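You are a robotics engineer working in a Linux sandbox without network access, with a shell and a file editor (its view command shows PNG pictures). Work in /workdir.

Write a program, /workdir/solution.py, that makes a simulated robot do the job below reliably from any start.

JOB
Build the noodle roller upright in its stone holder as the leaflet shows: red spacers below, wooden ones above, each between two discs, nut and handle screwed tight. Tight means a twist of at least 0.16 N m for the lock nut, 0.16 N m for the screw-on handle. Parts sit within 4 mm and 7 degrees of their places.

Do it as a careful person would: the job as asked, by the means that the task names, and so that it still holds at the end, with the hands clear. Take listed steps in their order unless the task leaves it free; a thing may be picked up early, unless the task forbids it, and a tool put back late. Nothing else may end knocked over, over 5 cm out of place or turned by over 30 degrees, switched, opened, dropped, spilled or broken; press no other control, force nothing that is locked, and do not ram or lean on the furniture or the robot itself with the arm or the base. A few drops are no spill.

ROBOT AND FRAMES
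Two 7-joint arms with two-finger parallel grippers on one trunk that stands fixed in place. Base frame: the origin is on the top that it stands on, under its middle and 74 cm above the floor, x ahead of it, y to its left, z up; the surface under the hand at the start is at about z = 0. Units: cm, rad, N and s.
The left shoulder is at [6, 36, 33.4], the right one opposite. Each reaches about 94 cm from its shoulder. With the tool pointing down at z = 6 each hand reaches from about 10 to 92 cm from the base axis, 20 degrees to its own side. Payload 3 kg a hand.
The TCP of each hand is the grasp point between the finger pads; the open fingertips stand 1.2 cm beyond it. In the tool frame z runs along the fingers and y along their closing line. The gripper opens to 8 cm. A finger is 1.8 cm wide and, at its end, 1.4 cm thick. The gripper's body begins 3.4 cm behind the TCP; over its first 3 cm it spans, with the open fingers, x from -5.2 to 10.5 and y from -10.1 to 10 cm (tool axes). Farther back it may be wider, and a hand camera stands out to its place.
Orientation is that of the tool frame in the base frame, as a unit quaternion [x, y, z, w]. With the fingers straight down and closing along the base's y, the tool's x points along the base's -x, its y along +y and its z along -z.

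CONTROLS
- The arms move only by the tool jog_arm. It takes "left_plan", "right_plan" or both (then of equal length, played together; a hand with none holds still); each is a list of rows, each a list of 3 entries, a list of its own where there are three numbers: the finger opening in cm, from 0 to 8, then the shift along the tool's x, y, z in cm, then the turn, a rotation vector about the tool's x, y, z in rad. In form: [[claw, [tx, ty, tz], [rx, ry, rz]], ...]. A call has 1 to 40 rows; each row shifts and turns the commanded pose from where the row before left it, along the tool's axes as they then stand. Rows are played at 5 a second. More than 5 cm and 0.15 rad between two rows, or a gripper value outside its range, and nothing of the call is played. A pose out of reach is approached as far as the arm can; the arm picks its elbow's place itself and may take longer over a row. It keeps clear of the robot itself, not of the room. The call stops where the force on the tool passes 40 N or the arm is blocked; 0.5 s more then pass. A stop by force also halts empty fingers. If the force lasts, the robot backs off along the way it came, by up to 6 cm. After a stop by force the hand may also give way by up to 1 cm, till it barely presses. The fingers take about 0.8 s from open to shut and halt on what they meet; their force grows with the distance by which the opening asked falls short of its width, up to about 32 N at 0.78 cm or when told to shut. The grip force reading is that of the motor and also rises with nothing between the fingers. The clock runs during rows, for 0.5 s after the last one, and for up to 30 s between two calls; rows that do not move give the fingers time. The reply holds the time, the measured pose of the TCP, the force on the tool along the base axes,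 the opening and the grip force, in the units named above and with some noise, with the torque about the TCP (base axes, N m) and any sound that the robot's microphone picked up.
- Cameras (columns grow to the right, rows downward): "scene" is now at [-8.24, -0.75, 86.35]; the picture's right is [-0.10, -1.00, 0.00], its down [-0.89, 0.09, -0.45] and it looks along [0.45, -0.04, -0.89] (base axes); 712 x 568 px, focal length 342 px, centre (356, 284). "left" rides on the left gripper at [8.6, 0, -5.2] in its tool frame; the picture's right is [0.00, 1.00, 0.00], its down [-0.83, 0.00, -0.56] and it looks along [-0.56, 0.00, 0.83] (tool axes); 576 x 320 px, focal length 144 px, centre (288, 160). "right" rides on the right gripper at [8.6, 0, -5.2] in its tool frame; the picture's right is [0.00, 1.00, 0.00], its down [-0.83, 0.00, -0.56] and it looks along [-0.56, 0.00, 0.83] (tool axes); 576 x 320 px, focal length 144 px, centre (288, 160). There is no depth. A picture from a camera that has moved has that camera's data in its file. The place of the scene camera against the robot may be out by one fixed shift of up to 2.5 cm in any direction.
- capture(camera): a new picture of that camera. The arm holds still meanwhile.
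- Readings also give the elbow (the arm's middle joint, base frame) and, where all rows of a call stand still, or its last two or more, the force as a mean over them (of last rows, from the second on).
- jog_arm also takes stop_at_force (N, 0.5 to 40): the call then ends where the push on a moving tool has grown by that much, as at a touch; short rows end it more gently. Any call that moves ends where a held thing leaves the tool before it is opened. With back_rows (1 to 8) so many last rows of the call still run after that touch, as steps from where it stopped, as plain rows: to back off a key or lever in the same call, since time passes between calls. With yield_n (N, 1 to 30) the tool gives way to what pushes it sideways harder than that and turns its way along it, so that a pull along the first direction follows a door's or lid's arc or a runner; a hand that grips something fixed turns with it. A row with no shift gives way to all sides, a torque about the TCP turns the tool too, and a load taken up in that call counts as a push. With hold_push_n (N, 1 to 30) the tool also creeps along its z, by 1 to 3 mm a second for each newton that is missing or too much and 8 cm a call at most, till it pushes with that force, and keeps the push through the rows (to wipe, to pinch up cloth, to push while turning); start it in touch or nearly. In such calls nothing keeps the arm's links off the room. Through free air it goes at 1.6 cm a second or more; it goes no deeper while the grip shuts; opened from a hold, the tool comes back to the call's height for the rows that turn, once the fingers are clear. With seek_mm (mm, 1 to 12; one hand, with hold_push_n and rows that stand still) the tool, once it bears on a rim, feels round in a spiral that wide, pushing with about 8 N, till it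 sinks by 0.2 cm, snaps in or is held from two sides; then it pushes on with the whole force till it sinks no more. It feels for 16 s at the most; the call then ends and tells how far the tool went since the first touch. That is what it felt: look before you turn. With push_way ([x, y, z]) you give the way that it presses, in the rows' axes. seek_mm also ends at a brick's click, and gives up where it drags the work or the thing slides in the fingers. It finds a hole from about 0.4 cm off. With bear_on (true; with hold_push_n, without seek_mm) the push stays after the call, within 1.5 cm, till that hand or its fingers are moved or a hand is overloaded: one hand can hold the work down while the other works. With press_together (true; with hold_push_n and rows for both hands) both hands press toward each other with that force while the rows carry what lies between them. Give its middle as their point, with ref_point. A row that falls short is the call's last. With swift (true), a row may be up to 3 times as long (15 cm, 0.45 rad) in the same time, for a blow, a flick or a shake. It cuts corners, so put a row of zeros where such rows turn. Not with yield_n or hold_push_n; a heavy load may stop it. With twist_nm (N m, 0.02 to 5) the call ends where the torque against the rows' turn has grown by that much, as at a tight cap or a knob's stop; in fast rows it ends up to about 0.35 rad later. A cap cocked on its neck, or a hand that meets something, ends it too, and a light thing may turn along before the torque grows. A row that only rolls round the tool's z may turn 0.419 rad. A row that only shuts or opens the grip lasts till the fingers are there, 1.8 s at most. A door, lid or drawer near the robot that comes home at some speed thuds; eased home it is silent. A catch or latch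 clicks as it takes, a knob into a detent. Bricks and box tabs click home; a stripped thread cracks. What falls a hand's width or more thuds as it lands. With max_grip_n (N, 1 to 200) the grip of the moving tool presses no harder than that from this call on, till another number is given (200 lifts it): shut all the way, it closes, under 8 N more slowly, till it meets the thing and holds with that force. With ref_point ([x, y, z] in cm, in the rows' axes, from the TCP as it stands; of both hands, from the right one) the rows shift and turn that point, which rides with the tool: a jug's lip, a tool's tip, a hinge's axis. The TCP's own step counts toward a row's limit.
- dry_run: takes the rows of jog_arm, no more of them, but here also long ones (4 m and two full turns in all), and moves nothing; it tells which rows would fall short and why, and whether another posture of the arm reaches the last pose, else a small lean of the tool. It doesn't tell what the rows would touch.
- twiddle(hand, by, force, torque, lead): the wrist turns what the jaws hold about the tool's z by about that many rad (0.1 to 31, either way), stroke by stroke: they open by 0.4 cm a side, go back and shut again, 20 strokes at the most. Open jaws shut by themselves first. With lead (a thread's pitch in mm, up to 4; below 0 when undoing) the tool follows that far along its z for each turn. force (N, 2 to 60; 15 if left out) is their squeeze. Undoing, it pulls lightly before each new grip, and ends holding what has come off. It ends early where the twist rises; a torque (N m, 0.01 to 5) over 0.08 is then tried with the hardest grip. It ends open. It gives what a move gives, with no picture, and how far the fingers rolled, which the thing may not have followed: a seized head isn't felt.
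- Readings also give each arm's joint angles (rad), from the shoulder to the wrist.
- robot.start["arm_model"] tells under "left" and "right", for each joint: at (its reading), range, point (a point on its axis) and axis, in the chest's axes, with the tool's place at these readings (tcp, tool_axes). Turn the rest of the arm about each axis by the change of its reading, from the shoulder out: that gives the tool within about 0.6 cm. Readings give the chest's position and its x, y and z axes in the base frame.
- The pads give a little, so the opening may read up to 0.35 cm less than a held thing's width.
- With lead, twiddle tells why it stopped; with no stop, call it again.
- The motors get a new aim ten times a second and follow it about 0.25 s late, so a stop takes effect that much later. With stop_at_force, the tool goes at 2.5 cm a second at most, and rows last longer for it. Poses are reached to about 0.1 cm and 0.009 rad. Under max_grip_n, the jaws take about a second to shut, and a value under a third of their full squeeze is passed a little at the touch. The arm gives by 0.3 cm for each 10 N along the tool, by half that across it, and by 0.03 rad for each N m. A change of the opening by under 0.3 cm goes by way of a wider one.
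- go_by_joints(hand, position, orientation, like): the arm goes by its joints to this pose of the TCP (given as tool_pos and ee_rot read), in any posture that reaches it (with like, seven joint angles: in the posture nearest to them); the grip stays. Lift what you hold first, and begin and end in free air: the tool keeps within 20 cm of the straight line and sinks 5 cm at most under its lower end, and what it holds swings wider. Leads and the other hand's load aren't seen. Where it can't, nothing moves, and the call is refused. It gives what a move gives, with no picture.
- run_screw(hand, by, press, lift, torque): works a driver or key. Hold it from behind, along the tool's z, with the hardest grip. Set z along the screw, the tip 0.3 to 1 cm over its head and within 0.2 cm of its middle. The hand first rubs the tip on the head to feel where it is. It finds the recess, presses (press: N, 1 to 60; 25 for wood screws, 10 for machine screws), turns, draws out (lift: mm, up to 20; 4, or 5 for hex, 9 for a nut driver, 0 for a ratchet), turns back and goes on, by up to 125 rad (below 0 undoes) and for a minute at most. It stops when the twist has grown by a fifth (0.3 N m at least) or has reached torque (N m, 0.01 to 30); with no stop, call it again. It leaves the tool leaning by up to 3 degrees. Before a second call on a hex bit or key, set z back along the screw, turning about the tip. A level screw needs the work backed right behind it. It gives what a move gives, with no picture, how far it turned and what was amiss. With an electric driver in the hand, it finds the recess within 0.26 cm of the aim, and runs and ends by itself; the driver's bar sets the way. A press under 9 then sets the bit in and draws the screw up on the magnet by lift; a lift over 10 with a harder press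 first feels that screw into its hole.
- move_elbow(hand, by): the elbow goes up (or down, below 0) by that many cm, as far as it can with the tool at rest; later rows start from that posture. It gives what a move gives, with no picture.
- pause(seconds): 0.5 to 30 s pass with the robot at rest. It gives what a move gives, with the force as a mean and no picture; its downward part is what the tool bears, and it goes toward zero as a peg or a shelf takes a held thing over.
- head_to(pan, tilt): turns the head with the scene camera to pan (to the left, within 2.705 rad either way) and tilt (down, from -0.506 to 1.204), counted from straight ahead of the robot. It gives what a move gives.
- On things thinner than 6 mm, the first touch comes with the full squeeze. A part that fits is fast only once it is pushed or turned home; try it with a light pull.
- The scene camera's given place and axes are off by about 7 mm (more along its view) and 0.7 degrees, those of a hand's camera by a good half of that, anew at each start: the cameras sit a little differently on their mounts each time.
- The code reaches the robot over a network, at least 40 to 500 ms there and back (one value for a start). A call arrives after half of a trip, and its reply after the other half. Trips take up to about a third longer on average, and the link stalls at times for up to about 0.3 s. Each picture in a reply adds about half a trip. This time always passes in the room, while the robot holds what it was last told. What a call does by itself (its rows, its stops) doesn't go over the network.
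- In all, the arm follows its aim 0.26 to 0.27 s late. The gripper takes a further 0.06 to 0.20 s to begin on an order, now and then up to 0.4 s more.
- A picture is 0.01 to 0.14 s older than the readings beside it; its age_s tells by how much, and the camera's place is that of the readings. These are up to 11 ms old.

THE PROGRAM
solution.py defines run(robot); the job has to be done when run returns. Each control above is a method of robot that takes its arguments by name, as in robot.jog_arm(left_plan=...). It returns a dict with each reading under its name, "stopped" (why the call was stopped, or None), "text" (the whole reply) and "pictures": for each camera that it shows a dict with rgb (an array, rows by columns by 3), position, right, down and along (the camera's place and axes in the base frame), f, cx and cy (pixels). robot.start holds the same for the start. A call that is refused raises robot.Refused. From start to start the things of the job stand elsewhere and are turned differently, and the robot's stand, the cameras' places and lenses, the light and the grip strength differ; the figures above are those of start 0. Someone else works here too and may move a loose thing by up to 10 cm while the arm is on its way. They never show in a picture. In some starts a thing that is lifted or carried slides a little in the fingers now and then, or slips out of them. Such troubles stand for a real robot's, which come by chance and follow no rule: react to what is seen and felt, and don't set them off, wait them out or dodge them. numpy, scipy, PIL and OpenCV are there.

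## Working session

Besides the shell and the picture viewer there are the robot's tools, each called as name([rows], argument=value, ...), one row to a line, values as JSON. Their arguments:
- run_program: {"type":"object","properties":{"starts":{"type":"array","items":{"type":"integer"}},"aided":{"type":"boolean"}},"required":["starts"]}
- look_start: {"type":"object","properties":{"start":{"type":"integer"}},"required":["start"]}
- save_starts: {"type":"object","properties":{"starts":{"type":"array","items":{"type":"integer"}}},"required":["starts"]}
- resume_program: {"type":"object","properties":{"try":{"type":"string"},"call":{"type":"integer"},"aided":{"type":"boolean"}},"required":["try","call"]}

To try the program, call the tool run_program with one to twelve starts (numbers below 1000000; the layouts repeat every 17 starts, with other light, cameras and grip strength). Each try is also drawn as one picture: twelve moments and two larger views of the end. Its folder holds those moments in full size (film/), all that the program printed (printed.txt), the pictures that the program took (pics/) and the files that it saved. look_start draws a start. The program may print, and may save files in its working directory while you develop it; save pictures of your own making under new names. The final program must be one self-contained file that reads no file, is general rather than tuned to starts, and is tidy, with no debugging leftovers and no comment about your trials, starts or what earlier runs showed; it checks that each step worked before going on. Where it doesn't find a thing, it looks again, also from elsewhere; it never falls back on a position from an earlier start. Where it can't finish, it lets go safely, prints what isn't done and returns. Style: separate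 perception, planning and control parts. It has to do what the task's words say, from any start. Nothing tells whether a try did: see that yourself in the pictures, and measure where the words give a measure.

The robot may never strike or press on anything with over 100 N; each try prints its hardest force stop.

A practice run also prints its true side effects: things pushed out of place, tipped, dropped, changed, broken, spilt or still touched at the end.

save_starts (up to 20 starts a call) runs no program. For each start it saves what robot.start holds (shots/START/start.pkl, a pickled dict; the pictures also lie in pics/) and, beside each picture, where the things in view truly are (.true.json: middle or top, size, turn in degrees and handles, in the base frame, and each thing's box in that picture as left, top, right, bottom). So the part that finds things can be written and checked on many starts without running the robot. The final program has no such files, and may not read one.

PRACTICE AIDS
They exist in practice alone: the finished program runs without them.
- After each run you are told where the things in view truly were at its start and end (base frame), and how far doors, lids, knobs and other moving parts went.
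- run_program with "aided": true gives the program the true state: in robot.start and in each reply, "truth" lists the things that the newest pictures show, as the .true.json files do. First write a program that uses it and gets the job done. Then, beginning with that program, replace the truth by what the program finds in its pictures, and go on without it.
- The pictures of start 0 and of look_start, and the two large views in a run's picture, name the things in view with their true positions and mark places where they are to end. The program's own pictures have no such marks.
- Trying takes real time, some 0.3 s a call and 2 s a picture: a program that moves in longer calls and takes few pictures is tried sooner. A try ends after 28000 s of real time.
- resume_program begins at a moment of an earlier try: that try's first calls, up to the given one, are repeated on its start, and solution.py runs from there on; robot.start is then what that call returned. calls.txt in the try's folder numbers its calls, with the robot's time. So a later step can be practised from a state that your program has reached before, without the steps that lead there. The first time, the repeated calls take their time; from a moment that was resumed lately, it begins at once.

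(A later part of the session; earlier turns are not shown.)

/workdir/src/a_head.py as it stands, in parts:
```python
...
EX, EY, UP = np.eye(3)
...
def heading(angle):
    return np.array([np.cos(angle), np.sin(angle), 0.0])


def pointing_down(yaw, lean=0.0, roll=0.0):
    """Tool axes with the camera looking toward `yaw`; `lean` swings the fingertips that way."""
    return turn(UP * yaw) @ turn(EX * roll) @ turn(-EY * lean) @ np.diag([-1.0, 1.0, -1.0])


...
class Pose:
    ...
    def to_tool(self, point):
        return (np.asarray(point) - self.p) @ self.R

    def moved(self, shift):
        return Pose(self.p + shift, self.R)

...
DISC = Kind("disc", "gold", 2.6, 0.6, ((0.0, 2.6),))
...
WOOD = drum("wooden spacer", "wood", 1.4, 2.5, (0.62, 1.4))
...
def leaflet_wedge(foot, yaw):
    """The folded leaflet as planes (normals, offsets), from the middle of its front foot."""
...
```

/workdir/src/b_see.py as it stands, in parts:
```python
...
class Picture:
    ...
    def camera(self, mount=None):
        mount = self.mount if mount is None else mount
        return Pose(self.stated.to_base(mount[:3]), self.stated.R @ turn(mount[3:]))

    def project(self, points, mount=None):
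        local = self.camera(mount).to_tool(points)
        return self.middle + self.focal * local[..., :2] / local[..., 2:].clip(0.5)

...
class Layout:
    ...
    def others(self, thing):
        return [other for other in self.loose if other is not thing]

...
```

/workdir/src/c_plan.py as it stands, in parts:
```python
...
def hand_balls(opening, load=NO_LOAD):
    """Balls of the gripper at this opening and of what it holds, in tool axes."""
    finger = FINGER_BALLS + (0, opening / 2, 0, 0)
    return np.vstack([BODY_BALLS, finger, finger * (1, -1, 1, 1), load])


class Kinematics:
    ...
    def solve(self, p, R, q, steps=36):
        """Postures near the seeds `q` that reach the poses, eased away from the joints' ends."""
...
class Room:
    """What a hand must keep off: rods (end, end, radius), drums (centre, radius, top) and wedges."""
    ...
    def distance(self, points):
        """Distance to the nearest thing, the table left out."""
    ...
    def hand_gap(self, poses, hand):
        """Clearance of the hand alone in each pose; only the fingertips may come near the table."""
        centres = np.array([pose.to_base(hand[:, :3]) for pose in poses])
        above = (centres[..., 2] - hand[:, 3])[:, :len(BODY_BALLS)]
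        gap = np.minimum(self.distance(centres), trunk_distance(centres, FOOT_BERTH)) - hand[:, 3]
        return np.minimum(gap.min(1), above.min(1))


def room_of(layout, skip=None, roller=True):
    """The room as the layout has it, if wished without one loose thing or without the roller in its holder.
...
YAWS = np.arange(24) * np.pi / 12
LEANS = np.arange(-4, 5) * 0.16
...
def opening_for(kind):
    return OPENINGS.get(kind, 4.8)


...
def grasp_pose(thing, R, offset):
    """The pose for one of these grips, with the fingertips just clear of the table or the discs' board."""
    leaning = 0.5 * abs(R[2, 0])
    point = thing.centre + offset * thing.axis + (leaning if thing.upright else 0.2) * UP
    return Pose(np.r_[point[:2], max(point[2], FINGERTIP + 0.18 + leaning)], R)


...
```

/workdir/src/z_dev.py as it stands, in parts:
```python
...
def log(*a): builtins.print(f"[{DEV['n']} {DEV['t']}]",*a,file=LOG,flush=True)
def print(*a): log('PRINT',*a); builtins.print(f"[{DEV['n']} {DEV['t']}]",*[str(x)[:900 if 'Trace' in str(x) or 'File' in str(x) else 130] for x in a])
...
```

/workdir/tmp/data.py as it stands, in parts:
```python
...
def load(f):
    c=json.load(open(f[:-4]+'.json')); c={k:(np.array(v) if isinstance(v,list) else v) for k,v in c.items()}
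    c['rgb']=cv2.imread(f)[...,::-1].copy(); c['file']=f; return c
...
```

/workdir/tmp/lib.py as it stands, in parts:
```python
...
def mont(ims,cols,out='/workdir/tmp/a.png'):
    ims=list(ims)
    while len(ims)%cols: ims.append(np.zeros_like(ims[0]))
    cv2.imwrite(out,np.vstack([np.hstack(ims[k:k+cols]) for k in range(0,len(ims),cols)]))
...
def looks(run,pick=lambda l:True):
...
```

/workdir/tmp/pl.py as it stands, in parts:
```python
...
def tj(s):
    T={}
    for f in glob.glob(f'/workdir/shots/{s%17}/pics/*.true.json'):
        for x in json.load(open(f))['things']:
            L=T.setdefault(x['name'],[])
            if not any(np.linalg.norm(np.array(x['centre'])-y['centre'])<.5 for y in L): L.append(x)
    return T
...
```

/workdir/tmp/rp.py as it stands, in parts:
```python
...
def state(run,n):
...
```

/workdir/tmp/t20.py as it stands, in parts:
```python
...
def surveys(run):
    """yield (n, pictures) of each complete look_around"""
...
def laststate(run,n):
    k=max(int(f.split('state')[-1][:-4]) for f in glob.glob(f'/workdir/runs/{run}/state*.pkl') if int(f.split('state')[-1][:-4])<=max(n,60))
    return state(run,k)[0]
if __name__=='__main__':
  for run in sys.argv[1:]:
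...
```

```bash
cd /workdir/tmp && cat > q1.py <<'E'
from rp import *
for run,step,kind in (('020_start10','part 12',WOOD),('020_start11','part 12',WOOD),('020_start5','part 13',DISC)):
    n=[int(l[1:].split()[0]) for l in open(f'/workdir/runs/{run}/log.txt') if 'STEP '+step in l][0]
    L,K,Q=state(run,n); t=[t for t in L.loose if t.kind is kind][0]
    print(run,t.centre,t.axis,'leaflet normal',L.leaflet[0][0],'dist',Room(wedges=[L.leaflet]).distance(t.centre[None]),'holder',L.holder.centre,[ (x.kind.name,x.centre) for x in L.others(t)])
    t.axis=UP.copy() if kind is WOOD else t.axis
    if kind is WOOD: t.centre[2]=1.25
    room=room_of(L,t); hand=hand_balls(opening_for(kind))
    print('yaw  ',np.round(LEANS,2))
    for y in YAWS:
        print(int(round(np.degrees(y))),room.hand_gap([grasp_pose(t,pointing_down(y,l),0.5*(kind is DISC)) for l in LEANS],hand).round(1), room_of(L).hand_gap([grasp_pose(t,pointing_down(y,l),0.5*(kind is DISC)).moved(7*UP) for l in LEANS],hand).round(1))
E
python3 q1.py; grep -n "long spacer" ../runs/020_start10/log.txt | tail -3; grep -n "wooden spacer \[" ../runs/020_start10/log.txt | tail -8
```

```text
020_start10 [46.7  6.8  1.4] [0. 1. 0.] leaflet normal [-0.93 -0.1   0.34] dist [0.] holder [36.61 -8.38  2.5 ] [('disc', array([ 31.81, -23.62,   2.2 ])), ('handle', array([46.32, 16.15,  4.  ])), ('lock nut', array([27.89, 22.56,  0.55]))]
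yaw   [-0.64 -0.48 -0.32 -0.16  0.    0.16  0.32  0.48  0.64]
0 [-8.1 -7.  -5.9 -5.  -3.9 -2.8 -1.8 -1.6 -1.6] [-5.7 -4.6 -3.6 -2.6 -1.5 -0.4  0.7  0.8  0.9]
15 [-8.  -7.  -5.9 -4.9 -3.9 -2.8 -1.7 -1.7 -1.7] [-5.6 -4.6 -3.5 -2.5 -1.5 -0.4  0.7  0.7  0.7]
30 [-7.8 -6.5 -5.6 -4.6 -3.7 -2.8 -2.4 -2.4 -2.4] [-5.4 -4.2 -3.2 -2.2 -1.3 -0.4  0.   0.   0. ]
45 [-8.7 -7.6 -6.5 -5.9 -5.2 -4.6 -4.  -3.5 -3.1] [-6.3 -5.2 -4.1 -3.5 -2.8 -2.2 -1.6 -1.1 -0.7]
60 [-8.9 -8.2 -7.6 -7.1 -6.6 -6.1 -5.7 -5.4 -5.1] [-6.5 -5.8 -5.2 -4.7 -4.2 -3.8 -3.3 -3.  -2.7]
75 [-9.  -8.6 -8.2 -7.9 -7.6 -7.3 -7.1 -6.9 -6.8] [-6.6 -6.2 -5.8 -5.5 -5.2 -4.9 -4.7 -4.5 -4.4]
90 [-6.9 -7.6 -8.3 -8.2 -8.1 -8.  -7.9 -7.9 -8. ] [-6.3 -6.1 -5.9 -5.8 -5.7 -5.6 -5.5 -5.6 -5.6]
105 [-5.1 -5.8 -6.3 -7.1 -8.  -8.1 -8.3 -8.5 -8.8] [-4.8 -5.4 -5.4 -5.5 -5.6 -5.7 -5.9 -6.1 -6.4]
120 [-3.8 -4.5 -5.1 -5.5 -6.4 -7.  -7.6 -8.2 -8.9] [-3.  -3.6 -4.4 -4.7 -5.1 -5.4 -5.7 -6.1 -6.5]
135 [-3.3 -3.4 -3.9 -5.  -6.2 -7.3 -8.2 -9.1 -9.7] [-1.6 -2.1 -2.8 -3.4 -4.  -4.9 -5.8 -6.7 -7.3]
150 [ -2.8  -3.4  -4.9  -6.4  -7.8  -9.1 -10.1 -10.6 -11.2] [-0.5 -1.  -2.5 -4.  -5.4 -6.7 -7.7 -8.3 -8.8]
165 [-2.7 -4.  -5.7 -7.4 -9.  -9.  -9.  -9.3 -9.8] [ 0.1 -1.6 -3.3 -5.  -6.6 -6.6 -6.6 -6.9 -7.4]
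180 [-2.4 -4.3 -6.1 -7.9 -8.8 -8.4 -8.4 -8.6 -9.2] [-0.  -1.9 -3.8 -5.5 -6.4 -6.  -6.  -6.2 -6.8]
195 [-2.4 -4.3 -6.1 -7.8 -8.3 -8.2 -8.1 -8.  -8. ] [-0.  -1.9 -3.7 -5.5 -6.4 -6.1 -6.  -6.3 -6.8]
210 [-2.4 -3.9 -5.6 -6.4 -5.9 -5.5 -5.6 -6.5 -7.8] [ 0.  -1.5 -3.2 -4.9 -5.9 -5.5 -5.3 -5.2 -5.4]
225 [-3.1 -3.5 -4.7 -4.6 -5.2 -5.9 -6.5 -7.6 -8.7] [-0.7 -1.1 -2.3 -3.8 -3.8 -3.5 -4.1 -5.2 -6.3]
240 [-5.1 -5.4 -5.7 -6.1 -6.6 -7.1 -7.6 -8.2 -8.9] [-2.7 -3.  -3.3 -3.8 -4.2 -4.7 -5.2 -5.8 -6.5]
255 [-6.8 -6.9 -7.1 -7.3 -7.6 -7.9 -8.2 -8.6 -9. ] [-4.4 -4.5 -4.7 -4.9 -5.2 -5.5 -5.8 -6.2 -6.6]
270 [-8.  -7.9 -7.9 -8.  -8.1 -8.2 -8.3 -7.6 -6.9] [-5.6 -5.6 -5.5 -5.6 -5.7 -5.8 -5.9 -6.1 -6.3]
285 [-8.8 -8.5 -8.3 -8.1 -8.  -7.1 -6.3 -5.8 -5.1] [-6.4 -6.1 -5.9 -5.7 -5.6 -5.5 -5.4 -5.4 -4.8]
300 [-8.9 -8.2 -7.6 -7.  -6.4 -5.5 -5.1 -4.5 -3.8] [-6.5 -6.1 -5.7 -5.4 -5.1 -4.7 -4.4 -3.6 -3. ]
315 [-8.9 -8.1 -7.2 -6.2 -5.1 -4.4 -3.9 -3.4 -3.3] [-6.5 -5.7 -5.1 -4.5 -4.  -3.4 -2.8 -2.1 -1.6]
330 [-6.8 -6.1 -5.4 -4.6 -3.8 -3.2 -2.9 -2.9 -2.8] [-6.2 -5.1 -3.9 -3.1 -2.6 -1.9 -1.3 -0.8 -0.5]
345 [-7.6 -6.7 -5.6 -4.7 -3.7 -2.7 -2.3 -2.8 -2.7] [-5.2 -4.3 -3.2 -2.3 -1.3 -0.3  0.1  0.1  0.1]
020_start11 [ 44.01 -12.93   1.25] [0. 0. 1.] leaflet normal [-0.94 -0.04  0.34] dist [4.35] holder [ 31.56 -13.55   2.5 ] [('disc', array([ 27.14, -30.74,   0.3 ])), ('handle', array([35.18, 23.48,  4.  ])), ('lock nut', array([30.96, 17.44,  0.55]))]
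yaw   [-0.64 -0.48 -0.32 -0.16  0.    0.16  0.32  0.48  0.64]
0 [-3.7 -2.7 -1.6 -1.4 -2.5 -3.4 -4.  -4.8 -6.6] [-1.3 -0.3 -0.  -1.4 -2.5 -3.4 -4.  -4.3 -4.4]
15 [-3.5 -2.5 -1.5 -0.9 -1.8 -2.4 -3.  -4.8 -5.7] [-1.1 -0.1  0.3 -0.9 -1.8 -2.4 -2.7 -2.8 -2.8]
30 [-3.7 -2.5 -1.2 -0.3  0.2 -1.3 -2.7 -2.7 -2.7] [-1.3 -0.1  1.2  0.8  0.4  0.2  0.2  0.2  0.2]
45 [-4.5 -3.4 -2.4 -1.8 -1.2 -0.6 -0.1 -0.4 -1.6] [-2.1 -1.  -0.1  0.6  1.2  1.8  1.  -0.3 -1.5]
60 [-4.7 -3.9 -3.4 -3.  -2.5 -2.1 -1.7 -1.6 -2.3] [-2.3 -1.5 -1.  -0.6 -0.1  0.3 -0.6 -1.6 -2.3]
75 [-4.5 -4.2 -3.9 -3.6 -3.4 -3.1 -2.9 -2.8 -2.7] [-2.1 -1.8 -1.5 -1.2 -1.  -0.7 -1.2 -1.3 -1.2]
90 [-4.1 -3.9 -3.8 -3.7 -3.7 -3.7 -3.7 -3.7 -3.8] [-1.7 -1.5 -1.4 -1.3 -1.3 -1.3 -1.3 -1.3 -1.5]
105 [-3.1 -3.1 -3.2 -3.3 -3.5 -3.7 -3.9 -4.2 -4.5] [-0.9 -0.9 -1.  -0.9 -1.1 -1.3 -1.5 -1.8 -2.1]
120 [-2.  -1.9 -2.1 -2.4 -2.8 -3.2 -3.6 -4.  -4.6] [-2.  -1.7 -1.  -0.  -0.4 -0.8 -1.2 -1.6 -2.2]
135 [-2.1 -1.  -0.6 -1.1 -2.3 -3.4 -4.4 -5.2 -5.9] [-2.1 -1.   0.3  1.3  0.1 -1.  -2.  -2.8 -3.5]
150 [-0.7 -0.1 -0.8 -2.3 -3.8 -5.  -6.1 -7.  -7.7] [-0.3  0.9  1.6  0.1 -1.4 -2.6 -3.7 -4.6 -5.3]
165 [-2.  -1.2 -1.5 -3.2 -4.8 -6.1 -7.3 -8.2 -8.9] [ 0.6  1.2  0.9 -0.8 -2.4 -3.7 -4.9 -5.8 -6.5]
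180 [-2.2 -1.6 -1.8 -3.5 -5.2 -6.6 -7.7 -8.7 -9.4] [-0.2  0.6  0.6 -1.1 -2.8 -4.2 -5.3 -6.3 -7. ]
195 [-2.1 -1.4 -1.6 -3.3 -4.9 -6.3 -7.5 -8.4 -9.1] [ 0.2  0.8  0.8 -0.9 -2.5 -3.9 -5.1 -6.  -6.7]
210 [-1.3 -0.6 -1.  -2.6 -4.1 -5.4 -6.5 -7.4 -8.1] [ 0.6  1.7  1.4 -0.2 -1.7 -3.  -4.1 -5.1 -5.7]
225 [-1.5 -0.4 -0.1 -1.4 -2.8 -3.9 -5.  -5.8 -6.5] [-1.5 -0.3  1.   1.  -0.4 -1.5 -2.6 -3.4 -4.1]
240 [-2.3 -1.6 -1.7 -2.1 -2.5 -3.  -3.4 -3.9 -4.7] [-2.3 -1.6 -0.6  0.3 -0.1 -0.6 -1.  -1.5 -2.3]
255 [-2.7 -2.8 -2.9 -3.1 -3.4 -3.6 -3.9 -4.2 -4.5] [-1.2 -1.3 -1.2 -0.7 -1.  -1.2 -1.5 -1.8 -2.1]
270 [-3.8 -3.7 -3.7 -3.7 -3.7 -3.7 -3.8 -3.9 -4.1] [-1.5 -1.3 -1.3 -1.3 -1.3 -1.3 -1.4 -1.5 -1.7]
285 [-4.5 -4.2 -3.9 -3.7 -3.5 -3.3 -3.2 -3.1 -3.1] [-2.1 -1.8 -1.5 -1.3 -1.1 -0.9 -1.  -0.9 -0.9]
300 [-4.6 -4.  -3.6 -3.2 -2.8 -2.4 -2.1 -1.9 -2. ] [-2.2 -1.6 -1.2 -0.8 -0.4 -0.  -1.  -1.7 -2. ]
315 [-4.6 -3.6 -2.8 -2.2 -1.7 -1.1 -0.6 -1.  -2.1] [-2.2 -1.2 -0.4  0.2  0.7  1.3  0.3 -1.  -2.1]
330 [-4.  -2.8 -1.6 -0.8 -0.1 -0.9 -1.6 -1.5 -1.6] [-1.6 -0.4  0.8  1.6  1.4  1.4  1.4  0.9 -0.3]
345 [-3.4 -2.4 -1.4 -0.4 -1.  -1.4 -3.  -4.6 -4.6] [-1.   0.   0.7 -0.3 -1.  -1.3 -1.5 -1.5 -1.5]
020_start5 [ 19.59 -37.67   2.2 ] [0. 0. 1.] leaflet normal [-0.94  0.05  0.34] dist [24.99] holder [36.41 -8.45  2.5 ] [('handle', array([39.84, 27.89,  4.  ])), ('lock nut', array([26.67, 27.21,  0.55]))]
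yaw   [-0.64 -0.48 -0.32 -0.16  0.    0.16  0.32  0.48  0.64]
0 [ -2.7  -4.3  -5.9  -7.3  -8.4  -9.3  -9.9 -10.3 -10.4] [  0.2  -1.2  -2.5  -3.8  -5.3  -6.8  -8.5 -10.2 -10.4]
15 [-2.4 -3.9 -5.2 -6.3 -7.2 -7.8 -8.2 -8.4 -8.5] [ 0.4 -1.  -2.4 -3.8 -5.3 -6.8 -8.2 -8.4 -8.5]
30 [-1.8 -2.9 -3.9 -4.6 -5.1 -5.4 -5.6 -6.  -7.1] [ 0.6 -0.6 -2.  -3.5 -5.  -5.4 -5.6 -5.7 -5.7]
45 [-1.  -1.7 -2.2 -2.7 -3.9 -5.1 -6.3 -7.3 -8.2] [-0.5 -1.2 -1.9 -2.7 -3.5 -4.3 -5.  -5.7 -6.3]
60 [-2.8 -3.4 -4.  -4.6 -5.5 -6.3 -7.1 -7.6 -7.9] [-2.8 -3.4 -4.  -4.6 -5.3 -5.8 -6.1 -6.3 -6.7]
75 [-4.9 -5.3 -5.7 -6.1 -6.4 -6.7 -6.8 -6.8 -6.8] [-4.9 -5.3 -5.7 -5.9 -6.  -5.9 -6.1 -6.3 -6.7]
90 [-6.5 -6.6 -6.7 -6.7 -6.6 -6.3 -6.  -5.7 -5.3] [-6.5 -6.3 -6.1 -5.9 -6.  -5.9 -6.  -5.7 -5.3]
105 [-7.7 -7.5 -7.1 -6.5 -5.8 -5.  -4.4 -3.9 -3.3] [-6.7 -6.3 -6.1 -5.9 -5.6 -5.  -4.4 -3.9 -3.3]
120 [-8.3 -7.5 -6.5 -5.5 -4.3 -3.2 -2.4 -1.7 -1. ] [-6.6 -6.  -5.4 -4.7 -3.9 -3.2 -2.4 -1.7 -1. ]
135 [-7.5 -6.4 -5.1 -3.8 -2.4 -1.1 -0.2  0.4 -0.2] [-5.1 -4.4 -3.6 -2.8 -1.9 -1.1 -0.2  0.4  0.4]
150 [-5.7 -4.5 -3.8 -2.9 -1.9 -1.1 -0.1 -0.3 -1.2] [-5.  -4.5 -3.8 -2.8 -1.9 -1.1 -0.1  0.9  1.4]
165 [-5.9 -5.2 -4.4 -3.4 -2.3 -1.3 -0.2  0.3 -0.3] [-5.9 -5.2 -4.4 -3.3 -2.3 -1.3 -0.2  0.9  2. ]
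180 [-6.  -5.3 -4.5 -3.4 -2.3 -1.3 -0.2  0.8 -0.2] [-6.  -5.3 -4.5 -3.3 -2.3 -1.3 -0.2  0.9  2. ]
195 [-5.3 -4.7 -4.  -3.1 -2.  -1.1 -0.2  0.2 -0.5] [-5.3 -4.7 -4.  -3.  -2.  -1.1 -0.1  0.9  1.6]
210 [-7.1 -6.  -4.7 -3.4 -2.  -0.8  0.  -0.2 -1.1] [-4.6 -4.  -3.3 -2.3 -1.5 -0.8  0.1  0.6  0.6]
225 [-8.2 -7.3 -6.3 -5.1 -3.9 -2.7 -1.9 -1.2 -0.5] [-6.3 -5.7 -5.  -4.3 -3.5 -2.7 -1.9 -1.2 -0.5]
240 [-7.9 -7.6 -7.1 -6.3 -5.5 -4.6 -4.  -3.4 -2.8] [-6.7 -6.3 -6.1 -5.8 -5.3 -4.6 -4.  -3.4 -2.8]
255 [-6.8 -6.8 -6.8 -6.7 -6.4 -6.1 -5.7 -5.3 -4.9] [-6.7 -6.3 -6.1 -5.9 -6.  -5.9 -5.7 -5.3 -4.9]
270 [-5.3 -5.7 -6.  -6.3 -6.6 -6.7 -6.7 -6.6 -6.5] [-5.3 -5.7 -6.  -5.9 -6.  -5.9 -6.1 -6.3 -6.5]
285 [-3.3 -3.9 -4.4 -5.  -5.8 -6.5 -7.1 -7.5 -7.7] [-3.3 -3.9 -4.4 -5.  -5.6 -5.9 -6.1 -6.3 -6.7]
300 [-1.  -1.7 -2.4 -3.2 -4.3 -5.5 -6.5 -7.5 -8.3] [-1.  -1.7 -2.4 -3.2 -3.9 -4.7 -5.4 -6.  -6.6]
315 [-1.6 -2.7 -3.5 -4.1 -4.5 -4.8 -5.1 -6.4 -7.5] [ 0.4 -0.5 -1.8 -3.3 -4.5 -4.8 -4.9 -5.  -5.1]
330 [-2.3 -3.7 -4.9 -6.  -6.7 -7.3 -7.7 -7.8 -7.9] [ 0.4 -1.  -2.4 -3.8 -5.3 -6.8 -7.7 -7.8 -7.9]
345 [ -2.6  -4.3  -5.8  -7.1  -8.2  -9.1  -9.7 -10.  -10.1] [  0.2  -1.2  -2.5  -3.8  -5.3  -6.8  -8.5 -10.  -10.1]
79:[32 60.3]        wooden spacer [46.7  6.8  1.4] [0. 1. 0.] true[46.8, 7.1, 1.3] tilt 0 err[-0.1 -0.3  0.1]
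391:[277 518.0] NEAR wooden spacer [40.74  3.93  1.25]  moved [0.02 0.02 0.  ] true[40.6, 3.9, 1.3] tilt 0 err[ 0.14  0.03 -0.05]
414:[296 545.5] HELD wooden spacer [-0.04  0.    0.11] [-0.  0. -1.] -> [ 0.1  -0.01 -0.  ] true[36.7, -8.4, 31.6] tilt 0 err[-0.12  0.02 -0.01]
473:[343 629.8] NEAR wooden spacer [26.73 11.02  1.25]  moved [ 0.05 -0.02  0.  ] true[26.6, 11.0, 1.3] tilt 0 err[ 0.13  0.02 -0.05]
583:[424 769.5]        wooden spacer [46.7   6.8   1.25]  true[46.8, 7.1, 1.3] tilt 0 err[-0.1  -0.3  -0.05]
634:[456 830.5]        wooden spacer [46.35  7.15  1.25]  true[46.8, 7.1, 1.3] tilt 0 err[-0.45  0.05 -0.05]
684:[487 891.3]        wooden spacer [46.98  7.16  1.25]  true[46.8, 7.1, 1.3] tilt 0 err[ 0.18  0.06 -0.05]
694:[493 907.9] NEAR wooden spacer [46.89  7.13  1.25]  moved [-0.09 -0.04  0.  ] true[46.8, 7.1, 1.3] tilt 0 err[ 0.09  0.03 -0.05]
```

```bash
cd /workdir/runs && grep -h "SURVEY" 020_start10/log.txt | cut -c1-200; grep -h "SURVEY" 020_start11/log.txt | cut -c1-200; python3 - <<'E'
import pickle,numpy as np
for r in ('020_start10','020_start11'):
    L=pickle.load(open(f'/workdir/runs/{r}/looks.pkl','rb'))
    print({str(x) for l in L for x in l['truth'] if 'leaf' in x['name']}.pop())
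E
```

```text
[8 11.8] SURVEY True 3.1s pics 2+0 missing {} holder [36.49 -6.89  2.5 ]  [-44.34  62.48  30.72  11.28  26.5 ]
[32 60.3] SURVEY True 10.0s pics 2+8 missing {} holder [36.35 -7.83  2.5 ]  [-43.65  61.79   6.56  35.44  26.5 ]
[32 60.3] SURVEY True 9.5s pics 2+8 missing {} holder [36.6  -8.48  2.5 ]  [-43.84  61.97   8.72  33.28  26.5 ]
[395 716.8] SURVEY True 2.2s pics 2+0 missing {} holder [36.64 -8.39  2.5 ]  [-44.5   62.64   4.14  37.86  26.5 ]
[424 769.5] SURVEY True 7.6s pics 2+8 missing {} holder [36.61 -8.45  2.5 ]  [-43.87  62.     6.55  35.45  26.5 ]
[428 779.7] SURVEY True 2.5s pics 2+0 missing {} holder [36.65 -8.43  2.5 ]  [-44.69  62.82   4.86  37.14  26.5 ]
[456 830.5] SURVEY True 8.0s pics 2+8 missing {} holder [36.62 -8.45  2.5 ]  [-43.8   61.93   6.68  35.32  26.5 ]
[460 841.0] SURVEY True 2.4s pics 2+0 missing {} holder [36.66 -8.41  2.5 ]  [-44.68  62.81   4.5   37.5   26.5 ]
[487 891.3] SURVEY True 7.3s pics 2+8 missing {} holder [36.61 -8.44  2.5 ]  [-44.09  62.22  -1.74  43.74  26.5 ]
[7 11.6] SURVEY True 2.8s pics 2+0 missing {} holder [ 31.61 -14.32   2.5 ]  [-44.66  62.79   4.55  37.45  26.5 ]
[30 55.9] SURVEY True 10.1s pics 2+8 missing {} holder [ 31.49 -13.72   2.5 ]  [-44.54  62.68   4.13  37.87  26.5 ]
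[30 55.9] SURVEY True 9.7s pics 2+8 missing {} holder [ 31.52 -13.52   2.5 ]  [-44.51  62.64   4.81  37.19  26.5 ]
[189 354.3] SURVEY True 2.6s pics 2+0 missing {} holder [ 31.53 -13.54   2.5 ]  [-44.82  62.95   6.84  35.16  26.5 ]
[216 412.6] SURVEY True 9.7s pics 2+8 missing {} holder [ 31.56 -13.53   2.5 ]  [-44.58  62.72   6.33  35.67  26.5 ]
[319 619.3] SURVEY True 2.3s pics 2+0 missing {} holder [ 31.54 -13.55   2.5 ]  [-44.69  62.82   6.35  35.65  26.5 ]
[346 671.9] SURVEY True 7.2s pics 2+8 missing {} holder [ 31.56 -13.55   2.5 ]  [-44.81  62.94   7.    35.    26.5 ]
[490 932.3] SURVEY True 2.1s pics 2+0 missing {} holder [ 31.56 -13.54   2.5 ]  [-44.74  62.88   6.74  35.26  26.5 ]
[513 976.6] SURVEY True 6.5s pics 2+8 missing {} holder [ 31.57 -13.54   2.5 ]  [-44.67  62.81   6.25  35.75  26.5 ]
[529 1007.7] SURVEY True 2.4s pics 2+0 missing {} holder [ 31.56 -13.59   2.5 ]  [-44.62  62.76   6.04  35.96  26.5 ]
[554 1058.5] SURVEY True 8.0s pics 2+8 missing {} holder [ 31.56 -13.55   2.5 ]  [-44.77  62.91   6.74  35.26  26.5 ]
[586 1120.7] SURVEY True 2.3s pics 2+0 missing {} holder [ 31.56 -13.66   2.5 ]  [-44.75  62.89   6.74  35.26  26.5 ]
[611 1168.1] SURVEY True 8.0s pics 2+8 missing {} holder [ 31.56 -13.54   2.5 ]  [-44.82  62.95   7.02  34.98  26.5 ]
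[615 1178.8] SURVEY True 2.3s pics 2+0 missing {} holder [ 31.56 -13.59   2.5 ]  [-44.84  62.98   7.13  34.87  26.5 ]
[640 1228.3] SURVEY True 7.4s pics 2+8 missing {} holder [ 31.55 -13.54   2.5 ]  [-44.68  62.81   6.7   35.3   26.5 ]
[644 1238.3] SURVEY True 2.4s pics 2+0 missing {} holder [ 31.56 -13.61   2.5 ]  [-44.69  62.82   6.35  35.65  26.5 ]
[674 1295.2] SURVEY True 7.3s pics 2+8 missing {} holder [ 31.55 -13.55   2.5 ]  [-44.79  62.93   6.74  35.26  26.5 ]
[678 1305.2] SURVEY True 2.3s pics 2+0 missing {} holder [ 31.56 -13.61   2.5 ]  [-44.83  62.97   7.19  34.81  26.5 ]
[702 1353.3] SURVEY True 7.3s pics 2+8 missing {} holder [ 31.56 -13.55   2.5 ]  [-45.19  63.32   6.75  35.25  26.5 ]Traceback (most recent call last):
  File "<stdin>", line 4, in <module>
KeyError: 'pop from an empty set'
```

View /workdir/runs/020_start10/film.png

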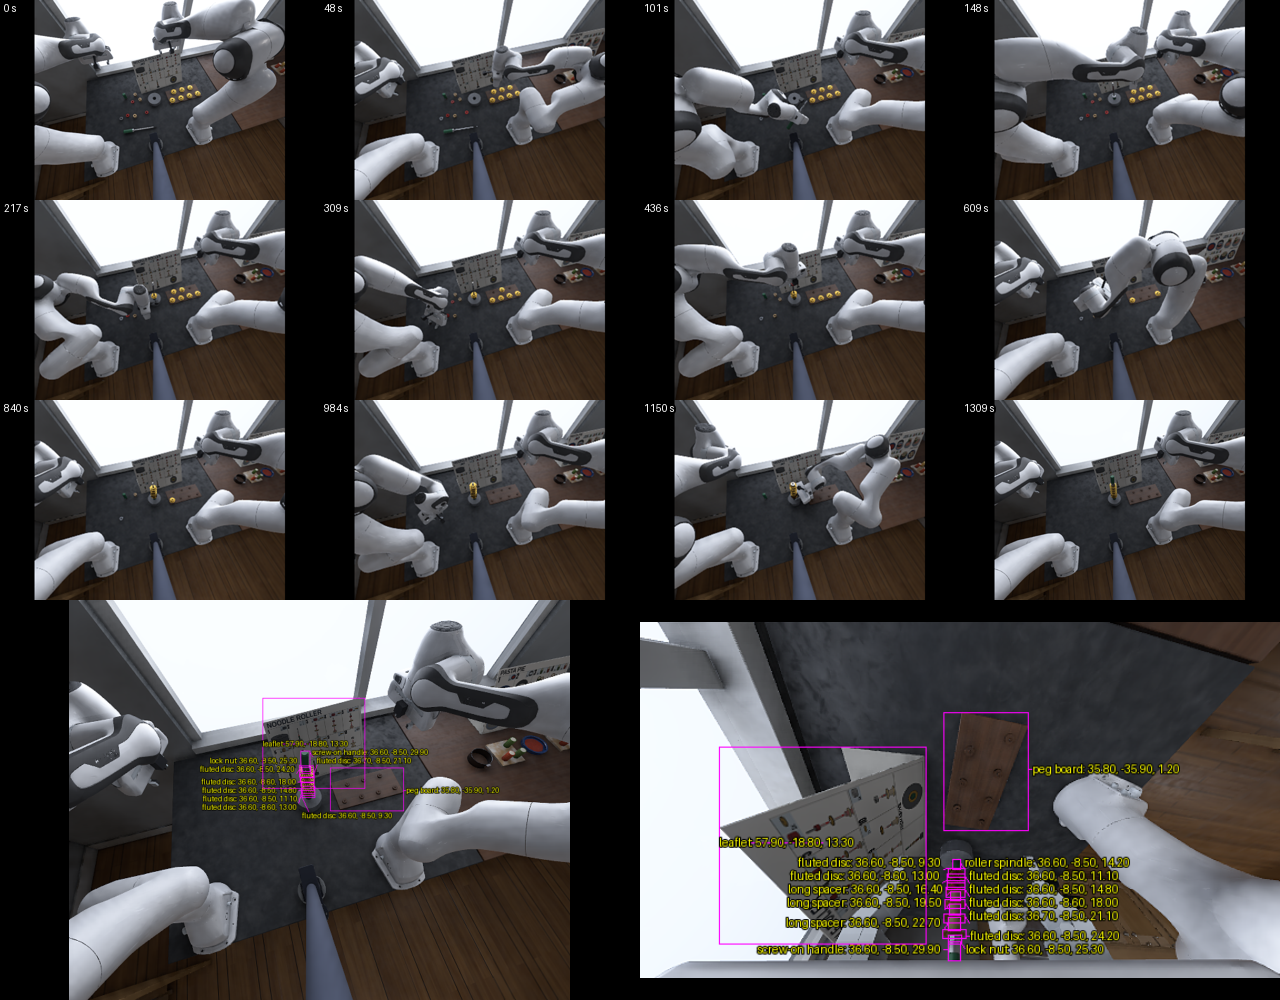

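```bash
cd /workdir/tmp && cat > q2.py <<'E'
from pl import *
for s in range(17):
    T=tj(s); print(s,[k for k in T if 'leaf' in k], [ {a:b for a,b in T[k][0].items() if a not in('name','box')} for k in T if 'leaf' in k])
L=pickle.load(open(f'/workdir/runs/020_start10/looks.pkl','rb'))
print({x['name'] for l in L for x in l['truth']})
E
python3 q2.py; cat leaf.py | head -40; ls ../runs/020_start10/film
```

```text
0 [] []
1 [] []
2 [] []
3 [] []
4 [] []
5 ['leaflet'] [{'centre': [56.5, -13.5, 13.3], 'size': [42.0, 19.3, 26.5], 'yaw': -92.0, 'tilt': 0, 'foot_top_z': [0.0, 26.5]}]
6 [] []
7 [] []
8 [] []
9 [] []
10 [] []
11 [] []
12 [] []
13 [] []
14 ['leaflet'] [{'centre': [61.1, -0.2, 13.3], 'size': [42.0, 19.3, 26.5], 'yaw': -92.0, 'tilt': 0, 'foot_top_z': [0.0, 26.5]}]
15 [] []
16 [] []
{'long spacer', 'short spacer', 'fluted disc', 'roller spindle', 'lock nut', 'screw-on handle'}
import cv2,numpy as np
P='runs/002_start0/pics/'
for n in ['003','005','008','010','012']:
    im=cv2.imread(P+n+'_right.png')[::-1,::-1]
    im=im[:, 100:476].astype(np.float32)
    im=np.clip(im*2.0,0,255).astype(np.uint8)
    cv2.imwrite(f'tmp/leaf{n}.png',cv2.resize(im,None,fx=3.5,fy=3.5,interpolation=cv2.INTER_LANCZOS4))
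00_0s.png
01_48s.png
02_101s.png
03_148s.png
04_217s.png
05_309s.png
06_436s.png
07_609s.png
08_840s.png
09_984s.png
10_1150s.png
11_1309s.png
```

```bash
cd /workdir/runs && grep -il leaflet 020_start10/* 2>/dev/null; for r in 015_start* 017_start* 018_start* 020_start*; do echo -n "$r "; grep -h "SURVEY" $r/log.txt | sed -E 's/.*\[ *(-[0-9.]+) +[0-9.]+ +(-?[0-9.]+) +(-?[0-9.]+) +26.5 *\]/\1,\2/' | tr '\n' ' ' | cut -c1-170; echo; done
```

```text
020_start10/layout.pkl
020_start10/solution.py
020_start10/state0.pkl
020_start10/state103.pkl
020_start10/state130.pkl
020_start10/state155.pkl
020_start10/state185.pkl
020_start10/state212.pkl
020_start10/state242.pkl
020_start10/state270.pkl
020_start10/state307.pkl
020_start10/state32.pkl
020_start10/state337.pkl
020_start10/state364.pkl
020_start10/state391.pkl
020_start10/state513.pkl
020_start10/state538.pkl
020_start10/state634.pkl
020_start10/state719.pkl
020_start10/state78.pkl
015_start1 
015_start10 
015_start11 
015_start12 
015_start2 
015_start3 
015_start4 
015_start5 
015_start6 
015_start7 
015_start8 
015_start9 
017_start1 -46.49,16.22 -46.44,16.1 -46.83,16.63 

017_start10 -43.83,8.32 -44.32,29.32 -44.43,25.13 -44.72,5.35 -44.42,8.13 

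017_start13 -50.87,-2.63 -50.8,-2.82 -50.17,-3.17 -50.75,-1.05 -50.71,-1. -50.8,-1.06 -50.99,-0.52 

017_start2 -49.38,-11.76 -50.37,-5.31 -50.48,-4.79 -50.59,-4.94 -49.91,-6.12 -49.89,-6.14 -49.79,-6.47 -49.83,-6.38 -50.02,-5.89 -49.9,-6.39 -50.19,-5.63 -50.06,-5.95 -50.47,-5.66 -

017_start4 -48.88,16.76 -48.82,16.67 -48.63,16.07 -48.22,15.31 -48.3,15.22 -48.31,15.3 -48.25,16.1 -48.22,15.3 -48.27,15.9 -48.29,15.66 -48.14,15.84 -48.17,15.5 -48.03,14.99 -48.17,

017_start7 -42.97,-4.52 -42.72,-4.63 -42.76,-4.79 -43.03,-3.45 -43.12,-3.32 -43.11,-3.4 -43.12,-3.47 -43.16,-3.42 -43.17,-3.42 -42.93,-3.7 -42.98,-3.74 -42.97,-3.73 -43.07,-3.45 -42

018_start0 -46.03,-0.83 -45.9,-0.84 -45.97,-0.69 

018_start2 -50.41,-5.34 -50.38,-5.51 -49.47,-9.61 -50.05,-5.97 -49.8,-6.7 -50.13,-6.12 -50.39,-5.47 -50.37,-5.58 -50.17,-6.23 -50.09,-6.08 -50.42,-5.16 -50.24,-5.62 -50.22,-5.52 -50

018_start4 -48.84,16.32 -48.85,17.34 -48.62,15.94 -48.48,15.7 -48.54,16.22 -48.52,16.23 

018_start7 -42.94,-4.08 -42.93,-3.99 -42.88,-3.32 -43.02,-3.79 -42.92,-3.73 -43.12,-3.29 -42.92,-3.72 -43.01,-3.86 -42.99,-3.63 -42.97,-3.76 -42.97,-3.64 -42.97,-3.64 -42.96,-3.71 -

020_start1 -46.51,16.29 -46.48,15.84 -46.77,16.62 

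020_start10 -44.34,30.72 -43.65,6.56 -43.84,8.72 -44.5,4.14 -43.87,6.55 -44.69,4.86 -43.8,6.68 -44.68,4.5 -44.09,-1.74 

020_start11 -44.66,4.55 -44.54,4.13 -44.51,4.81 -44.82,6.84 -44.58,6.33 -44.69,6.35 -44.81,7. -44.74,6.74 -44.67,6.25 -44.62,6.04 -44.77,6.74 -44.75,6.74 -44.82,7.02 -44.84,7.13 -44.

020_start13 -50.87,-2.69 -50.87,-2.54 -50.46,-2.58 -50.82,-0.89 -50.82,-1.02 -50.84,-0.92 -50.81,-1.17 

020_start14 -48.47,23.41 -48.43,23.46 -48.57,22.15 

020_start2 -50.2,-6.1 -50.4,-5.43 -49.54,-7.28 -50.08,-5.82 -49.86,-6.13 

020_start3 -46.29,3.51 -46.34,3.61 -46.49,3.37 

020_start4 -48.72,17.12 -48.86,17.19 -48.68,16.47 -48.34,15.66 -48.17,15.03 -48.25,15.51 -48.32,15.42 -48.22,15.18 -48.14,15.99 -48.2,14.77 -48.22,14.93 -48.18,15.4 -48.21,15. -48.2

020_start5 -44.66,11.51 -44.66,11.53 -44.47,10.81 -44.56,11.32 -44.56,11.22 -44.58,11.3 -44.53,10.86 -44.57,11.2 -44.53,11.33 -44.45,10.88 -44.54,10.28 -44.46,9.72 -44.55,10. -44.48

020_start6 -51.16,4.78 -51.19,4.57 -51.32,4.94 -51.82,6.24 -51.44,4.62 -51.71,5.61 -51.83,6.12 

020_start8 -50.,30.14 -50.11,29.59 -49.81,29.78 -49.82,29.58 -49.79,29.81 -49.8,29.63 -49.89,29.72 

020_start9 -44.26,16.17 -44.26,16.17 -43.86,16.23 -43.92,16.83 -43.95,16.81 -43.85,15.49 -43.81,15.47 -43.93,16.48 -43.84,15.8 -43.9,15.79 -43.9,16.57 
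grep: 015_start1/log.txt: No such file or directory
grep: 015_start10/log.txt: No such file or directory
grep: 015_start11/log.txt: No such file or directory
grep: 015_start12/log.txt: No such file or directory
grep: 015_start2/log.txt: No such file or directory
grep: 015_start3/log.txt: No such file or directory
grep: 015_start4/log.txt: No such file or directory
grep: 015_start5/log.txt: No such file or directory
grep: 015_start6/log.txt: No such file or directory
grep: 015_start7/log.txt: No such file or directory
grep: 015_start8/log.txt: No such file or directory
grep: 015_start9/log.txt: No such file or directory
```

```bash
cd /workdir/tmp && cat > q3.py <<'E'
from t20 import *
def corners(w):
    n,o=w; out=[]
    for a,b,c in ((0,2,None),(0,3,None),(1,2,None),(1,3,None)):
        out.append(np.linalg.solve([n[a],n[b],UP],[o[a],o[b],0]))
    for b in (2,3): out.append(np.linalg.solve([n[0],n[1],n[b]],[o[0],o[1],o[b]]))
    return np.array(out)
def draw(P,w,im,col):
    C=corners(w)
    for a,b in ((0,1),(0,2),(1,3),(2,3),(0,4),(2,4),(1,5),(3,5),(4,5)):
        pts=np.linspace(C[a],C[b],30); ok=P.camera().to_tool(pts)[:,2]>2
        px=P.project(pts[ok])
        if len(px)>1: cv2.polylines(im,[px.round().astype(np.int32)],False,col,1)
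if __name__=='__main__':
    run='020_start10'; g=surveys(run)[0]; Ps=looks(run,lambda l:l['n'] in g or l['n']<10)
    yaw=np.arctan2(0.1,0.93)
    T=leaflet_wedge(np.array([57.9,-18.8,0])-9.65*heading(yaw),yaw); L=laststate(run,g[0]); ims=[]
    for P in Ps:
        im=np.clip(P.raw[...,::-1]*1.4,0,255).astype('u1').copy(); draw(P,T,im,(0,255,0)); draw(P,L.leaflet,im,(255,0,255)); cv2.putText(im,f"{P.l['n']} {P.l['side']}",(2,12),0,.4,(0,255,255)); ims.append(im)
    mont(ims,3)
E
python3 q3.py
```

```text
(no output)
```

View /workdir/tmp/a.png

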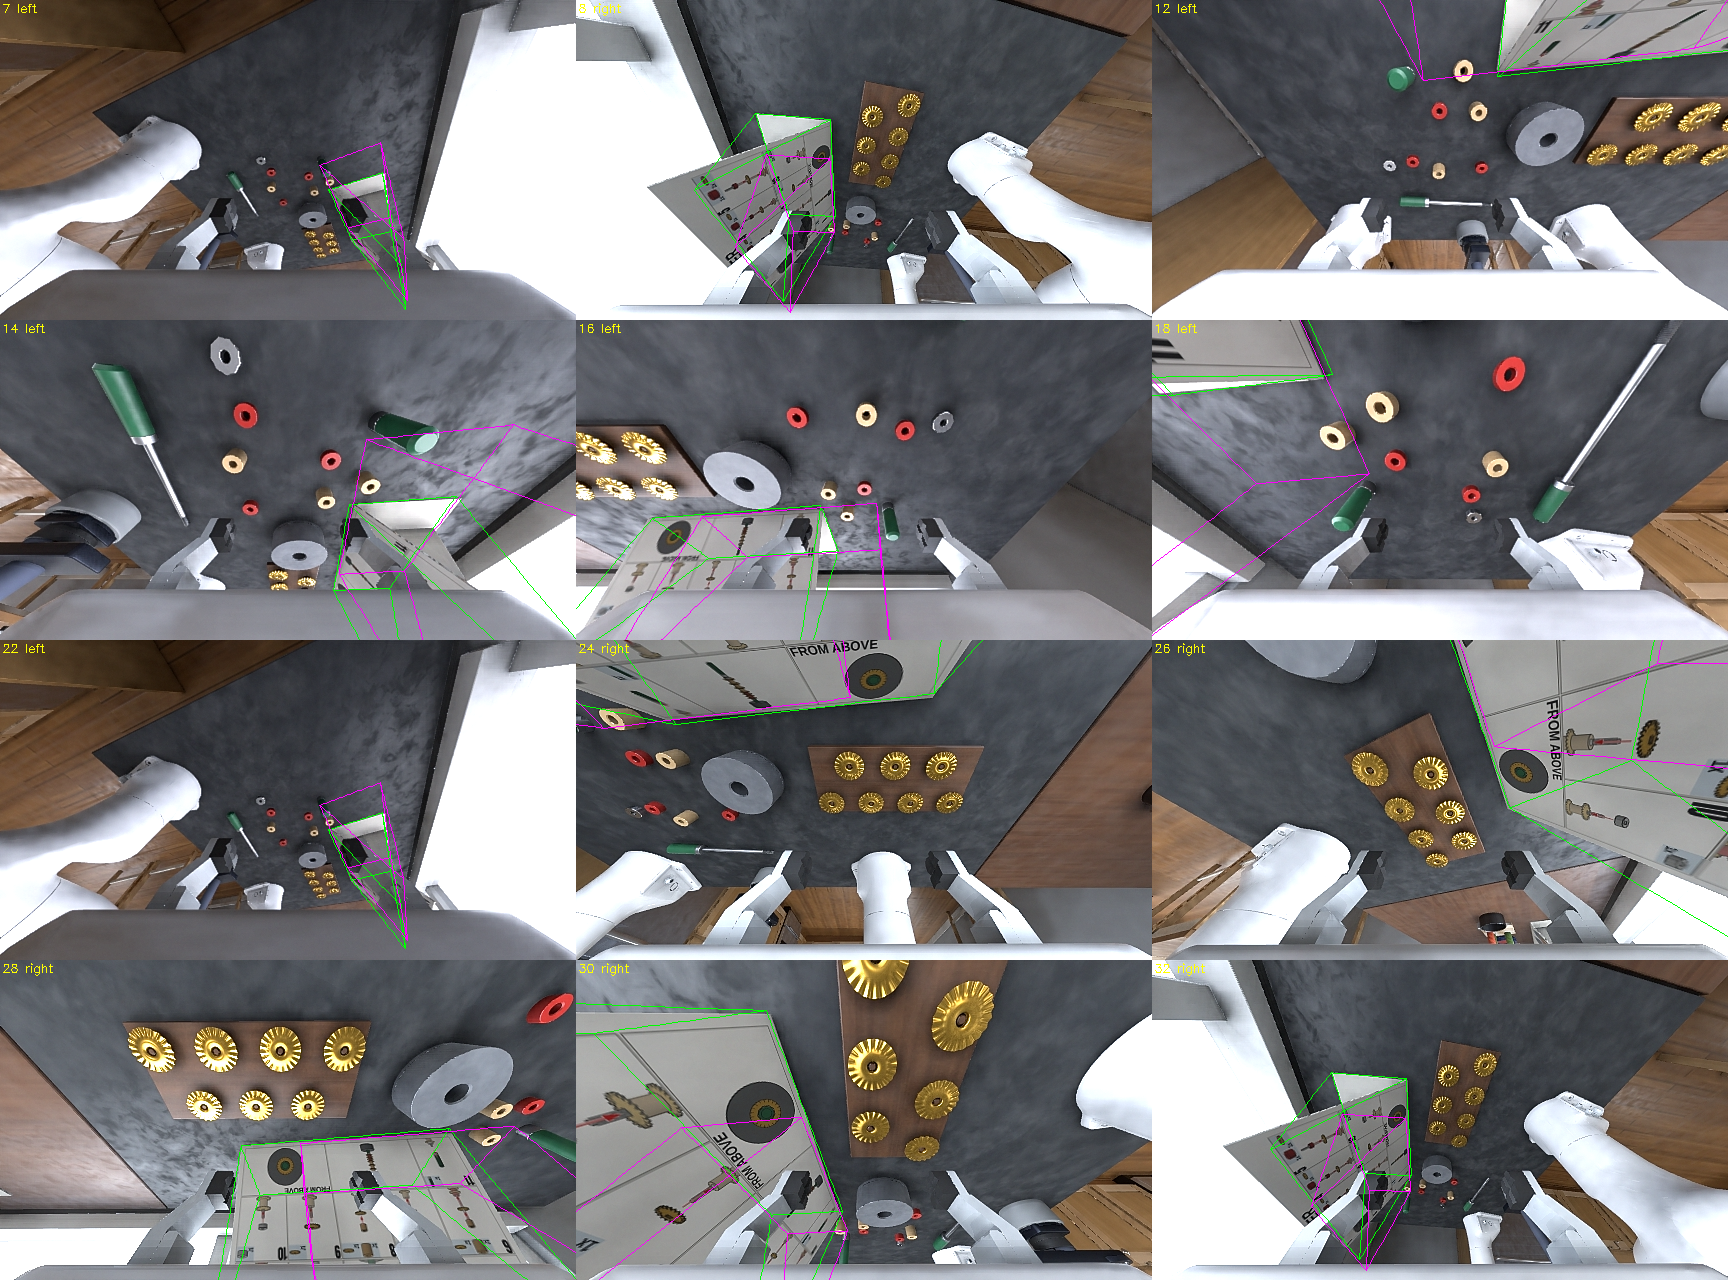

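```bash
cd /workdir/tmp && cat > q4.py <<'E'
from q3 import *
run='020_start10'; Ps=looks(run,lambda l:l['n'] in (7,8,28,16))
yaw=np.arctan2(0.1,0.93)
T=leaflet_wedge(np.array([57.9,-18.8,0])-9.65*heading(yaw),yaw); ims=[]
for P,c in zip(Ps,((380,230),(170,190),(200,250),(330,240))):
    im=np.clip(P.raw[...,::-1]*1.4,0,255).astype('u1').copy()
    im=cv2.resize(im,None,fx=3,fy=3,interpolation=cv2.INTER_CUBIC)
    for k,p in enumerate(corners(T)):
        cv2.circle(im,tuple(((P.project(p)+.5)*3).astype(int).tolist()),4,(0,255,0),1)
    x,y=c; ims.append(im[320:960,max(x*3-400,0):max(x*3-400,0)+800])
    print(P.l['n'],P.camera().p)
mont(ims,2)
print(corners(T))
E
python3 q4.py; ls ../runs/020_start10/pics | head -5; cat ../runs/020_start10/pics/000_scene.json; cat data.py
```

```text
7 [45.03 44.45 38.96]
8 [ 43.99 -54.44  37.74]
16 [22.65 10.67 23.61]
28 [ 29.02 -31.05  22.49]
[[ 46.06   1.05   0.  ]
 [ 50.55 -40.71   0.  ]
 [ 65.25   3.11   0.  ]
 [ 69.74 -38.65   0.  ]
 [ 55.65   2.08  26.5 ]
 [ 60.15 -39.68  26.5 ]]
000_left.json
000_left.png
000_right.json
000_right.png
000_scene.json
{"position": [-8.51, -2.24, 86.37], "right": [-0.2867, -0.958, 0.0], "down": [-0.8534, 0.2554, -0.4545], "along": [0.4354, -0.1303, -0.8907], "f": 306.6, "cx": 356.0, "cy": 284.0, "age_s": 0.124}import json,glob,cv2,re,numpy as np,os,pickle
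def load(f):
    c=json.load(open(f[:-4]+'.json')); c={k:(np.array(v) if isinstance(v,list) else v) for k,v in c.items()}
    c['rgb']=cv2.imread(f)[...,::-1].copy(); c['file']=f; return c
def truth(s):
    T={}
    for f in glob.glob(f'/workdir/shots/{s%17}/pics/*.true.json'):
        t=json.load(open(f))
        for x in t['things']:
            L=T.setdefault(x['name'],[])
            if not any(np.linalg.norm(np.array(x['centre'])-y)<.5 for y in L): L.append(np.array(x['centre']))
    return T
def pics(run,cam): return [load(f) for f in sorted(glob.glob(f'/workdir/runs/{run}/pics/*_{cam}.png'))]
```

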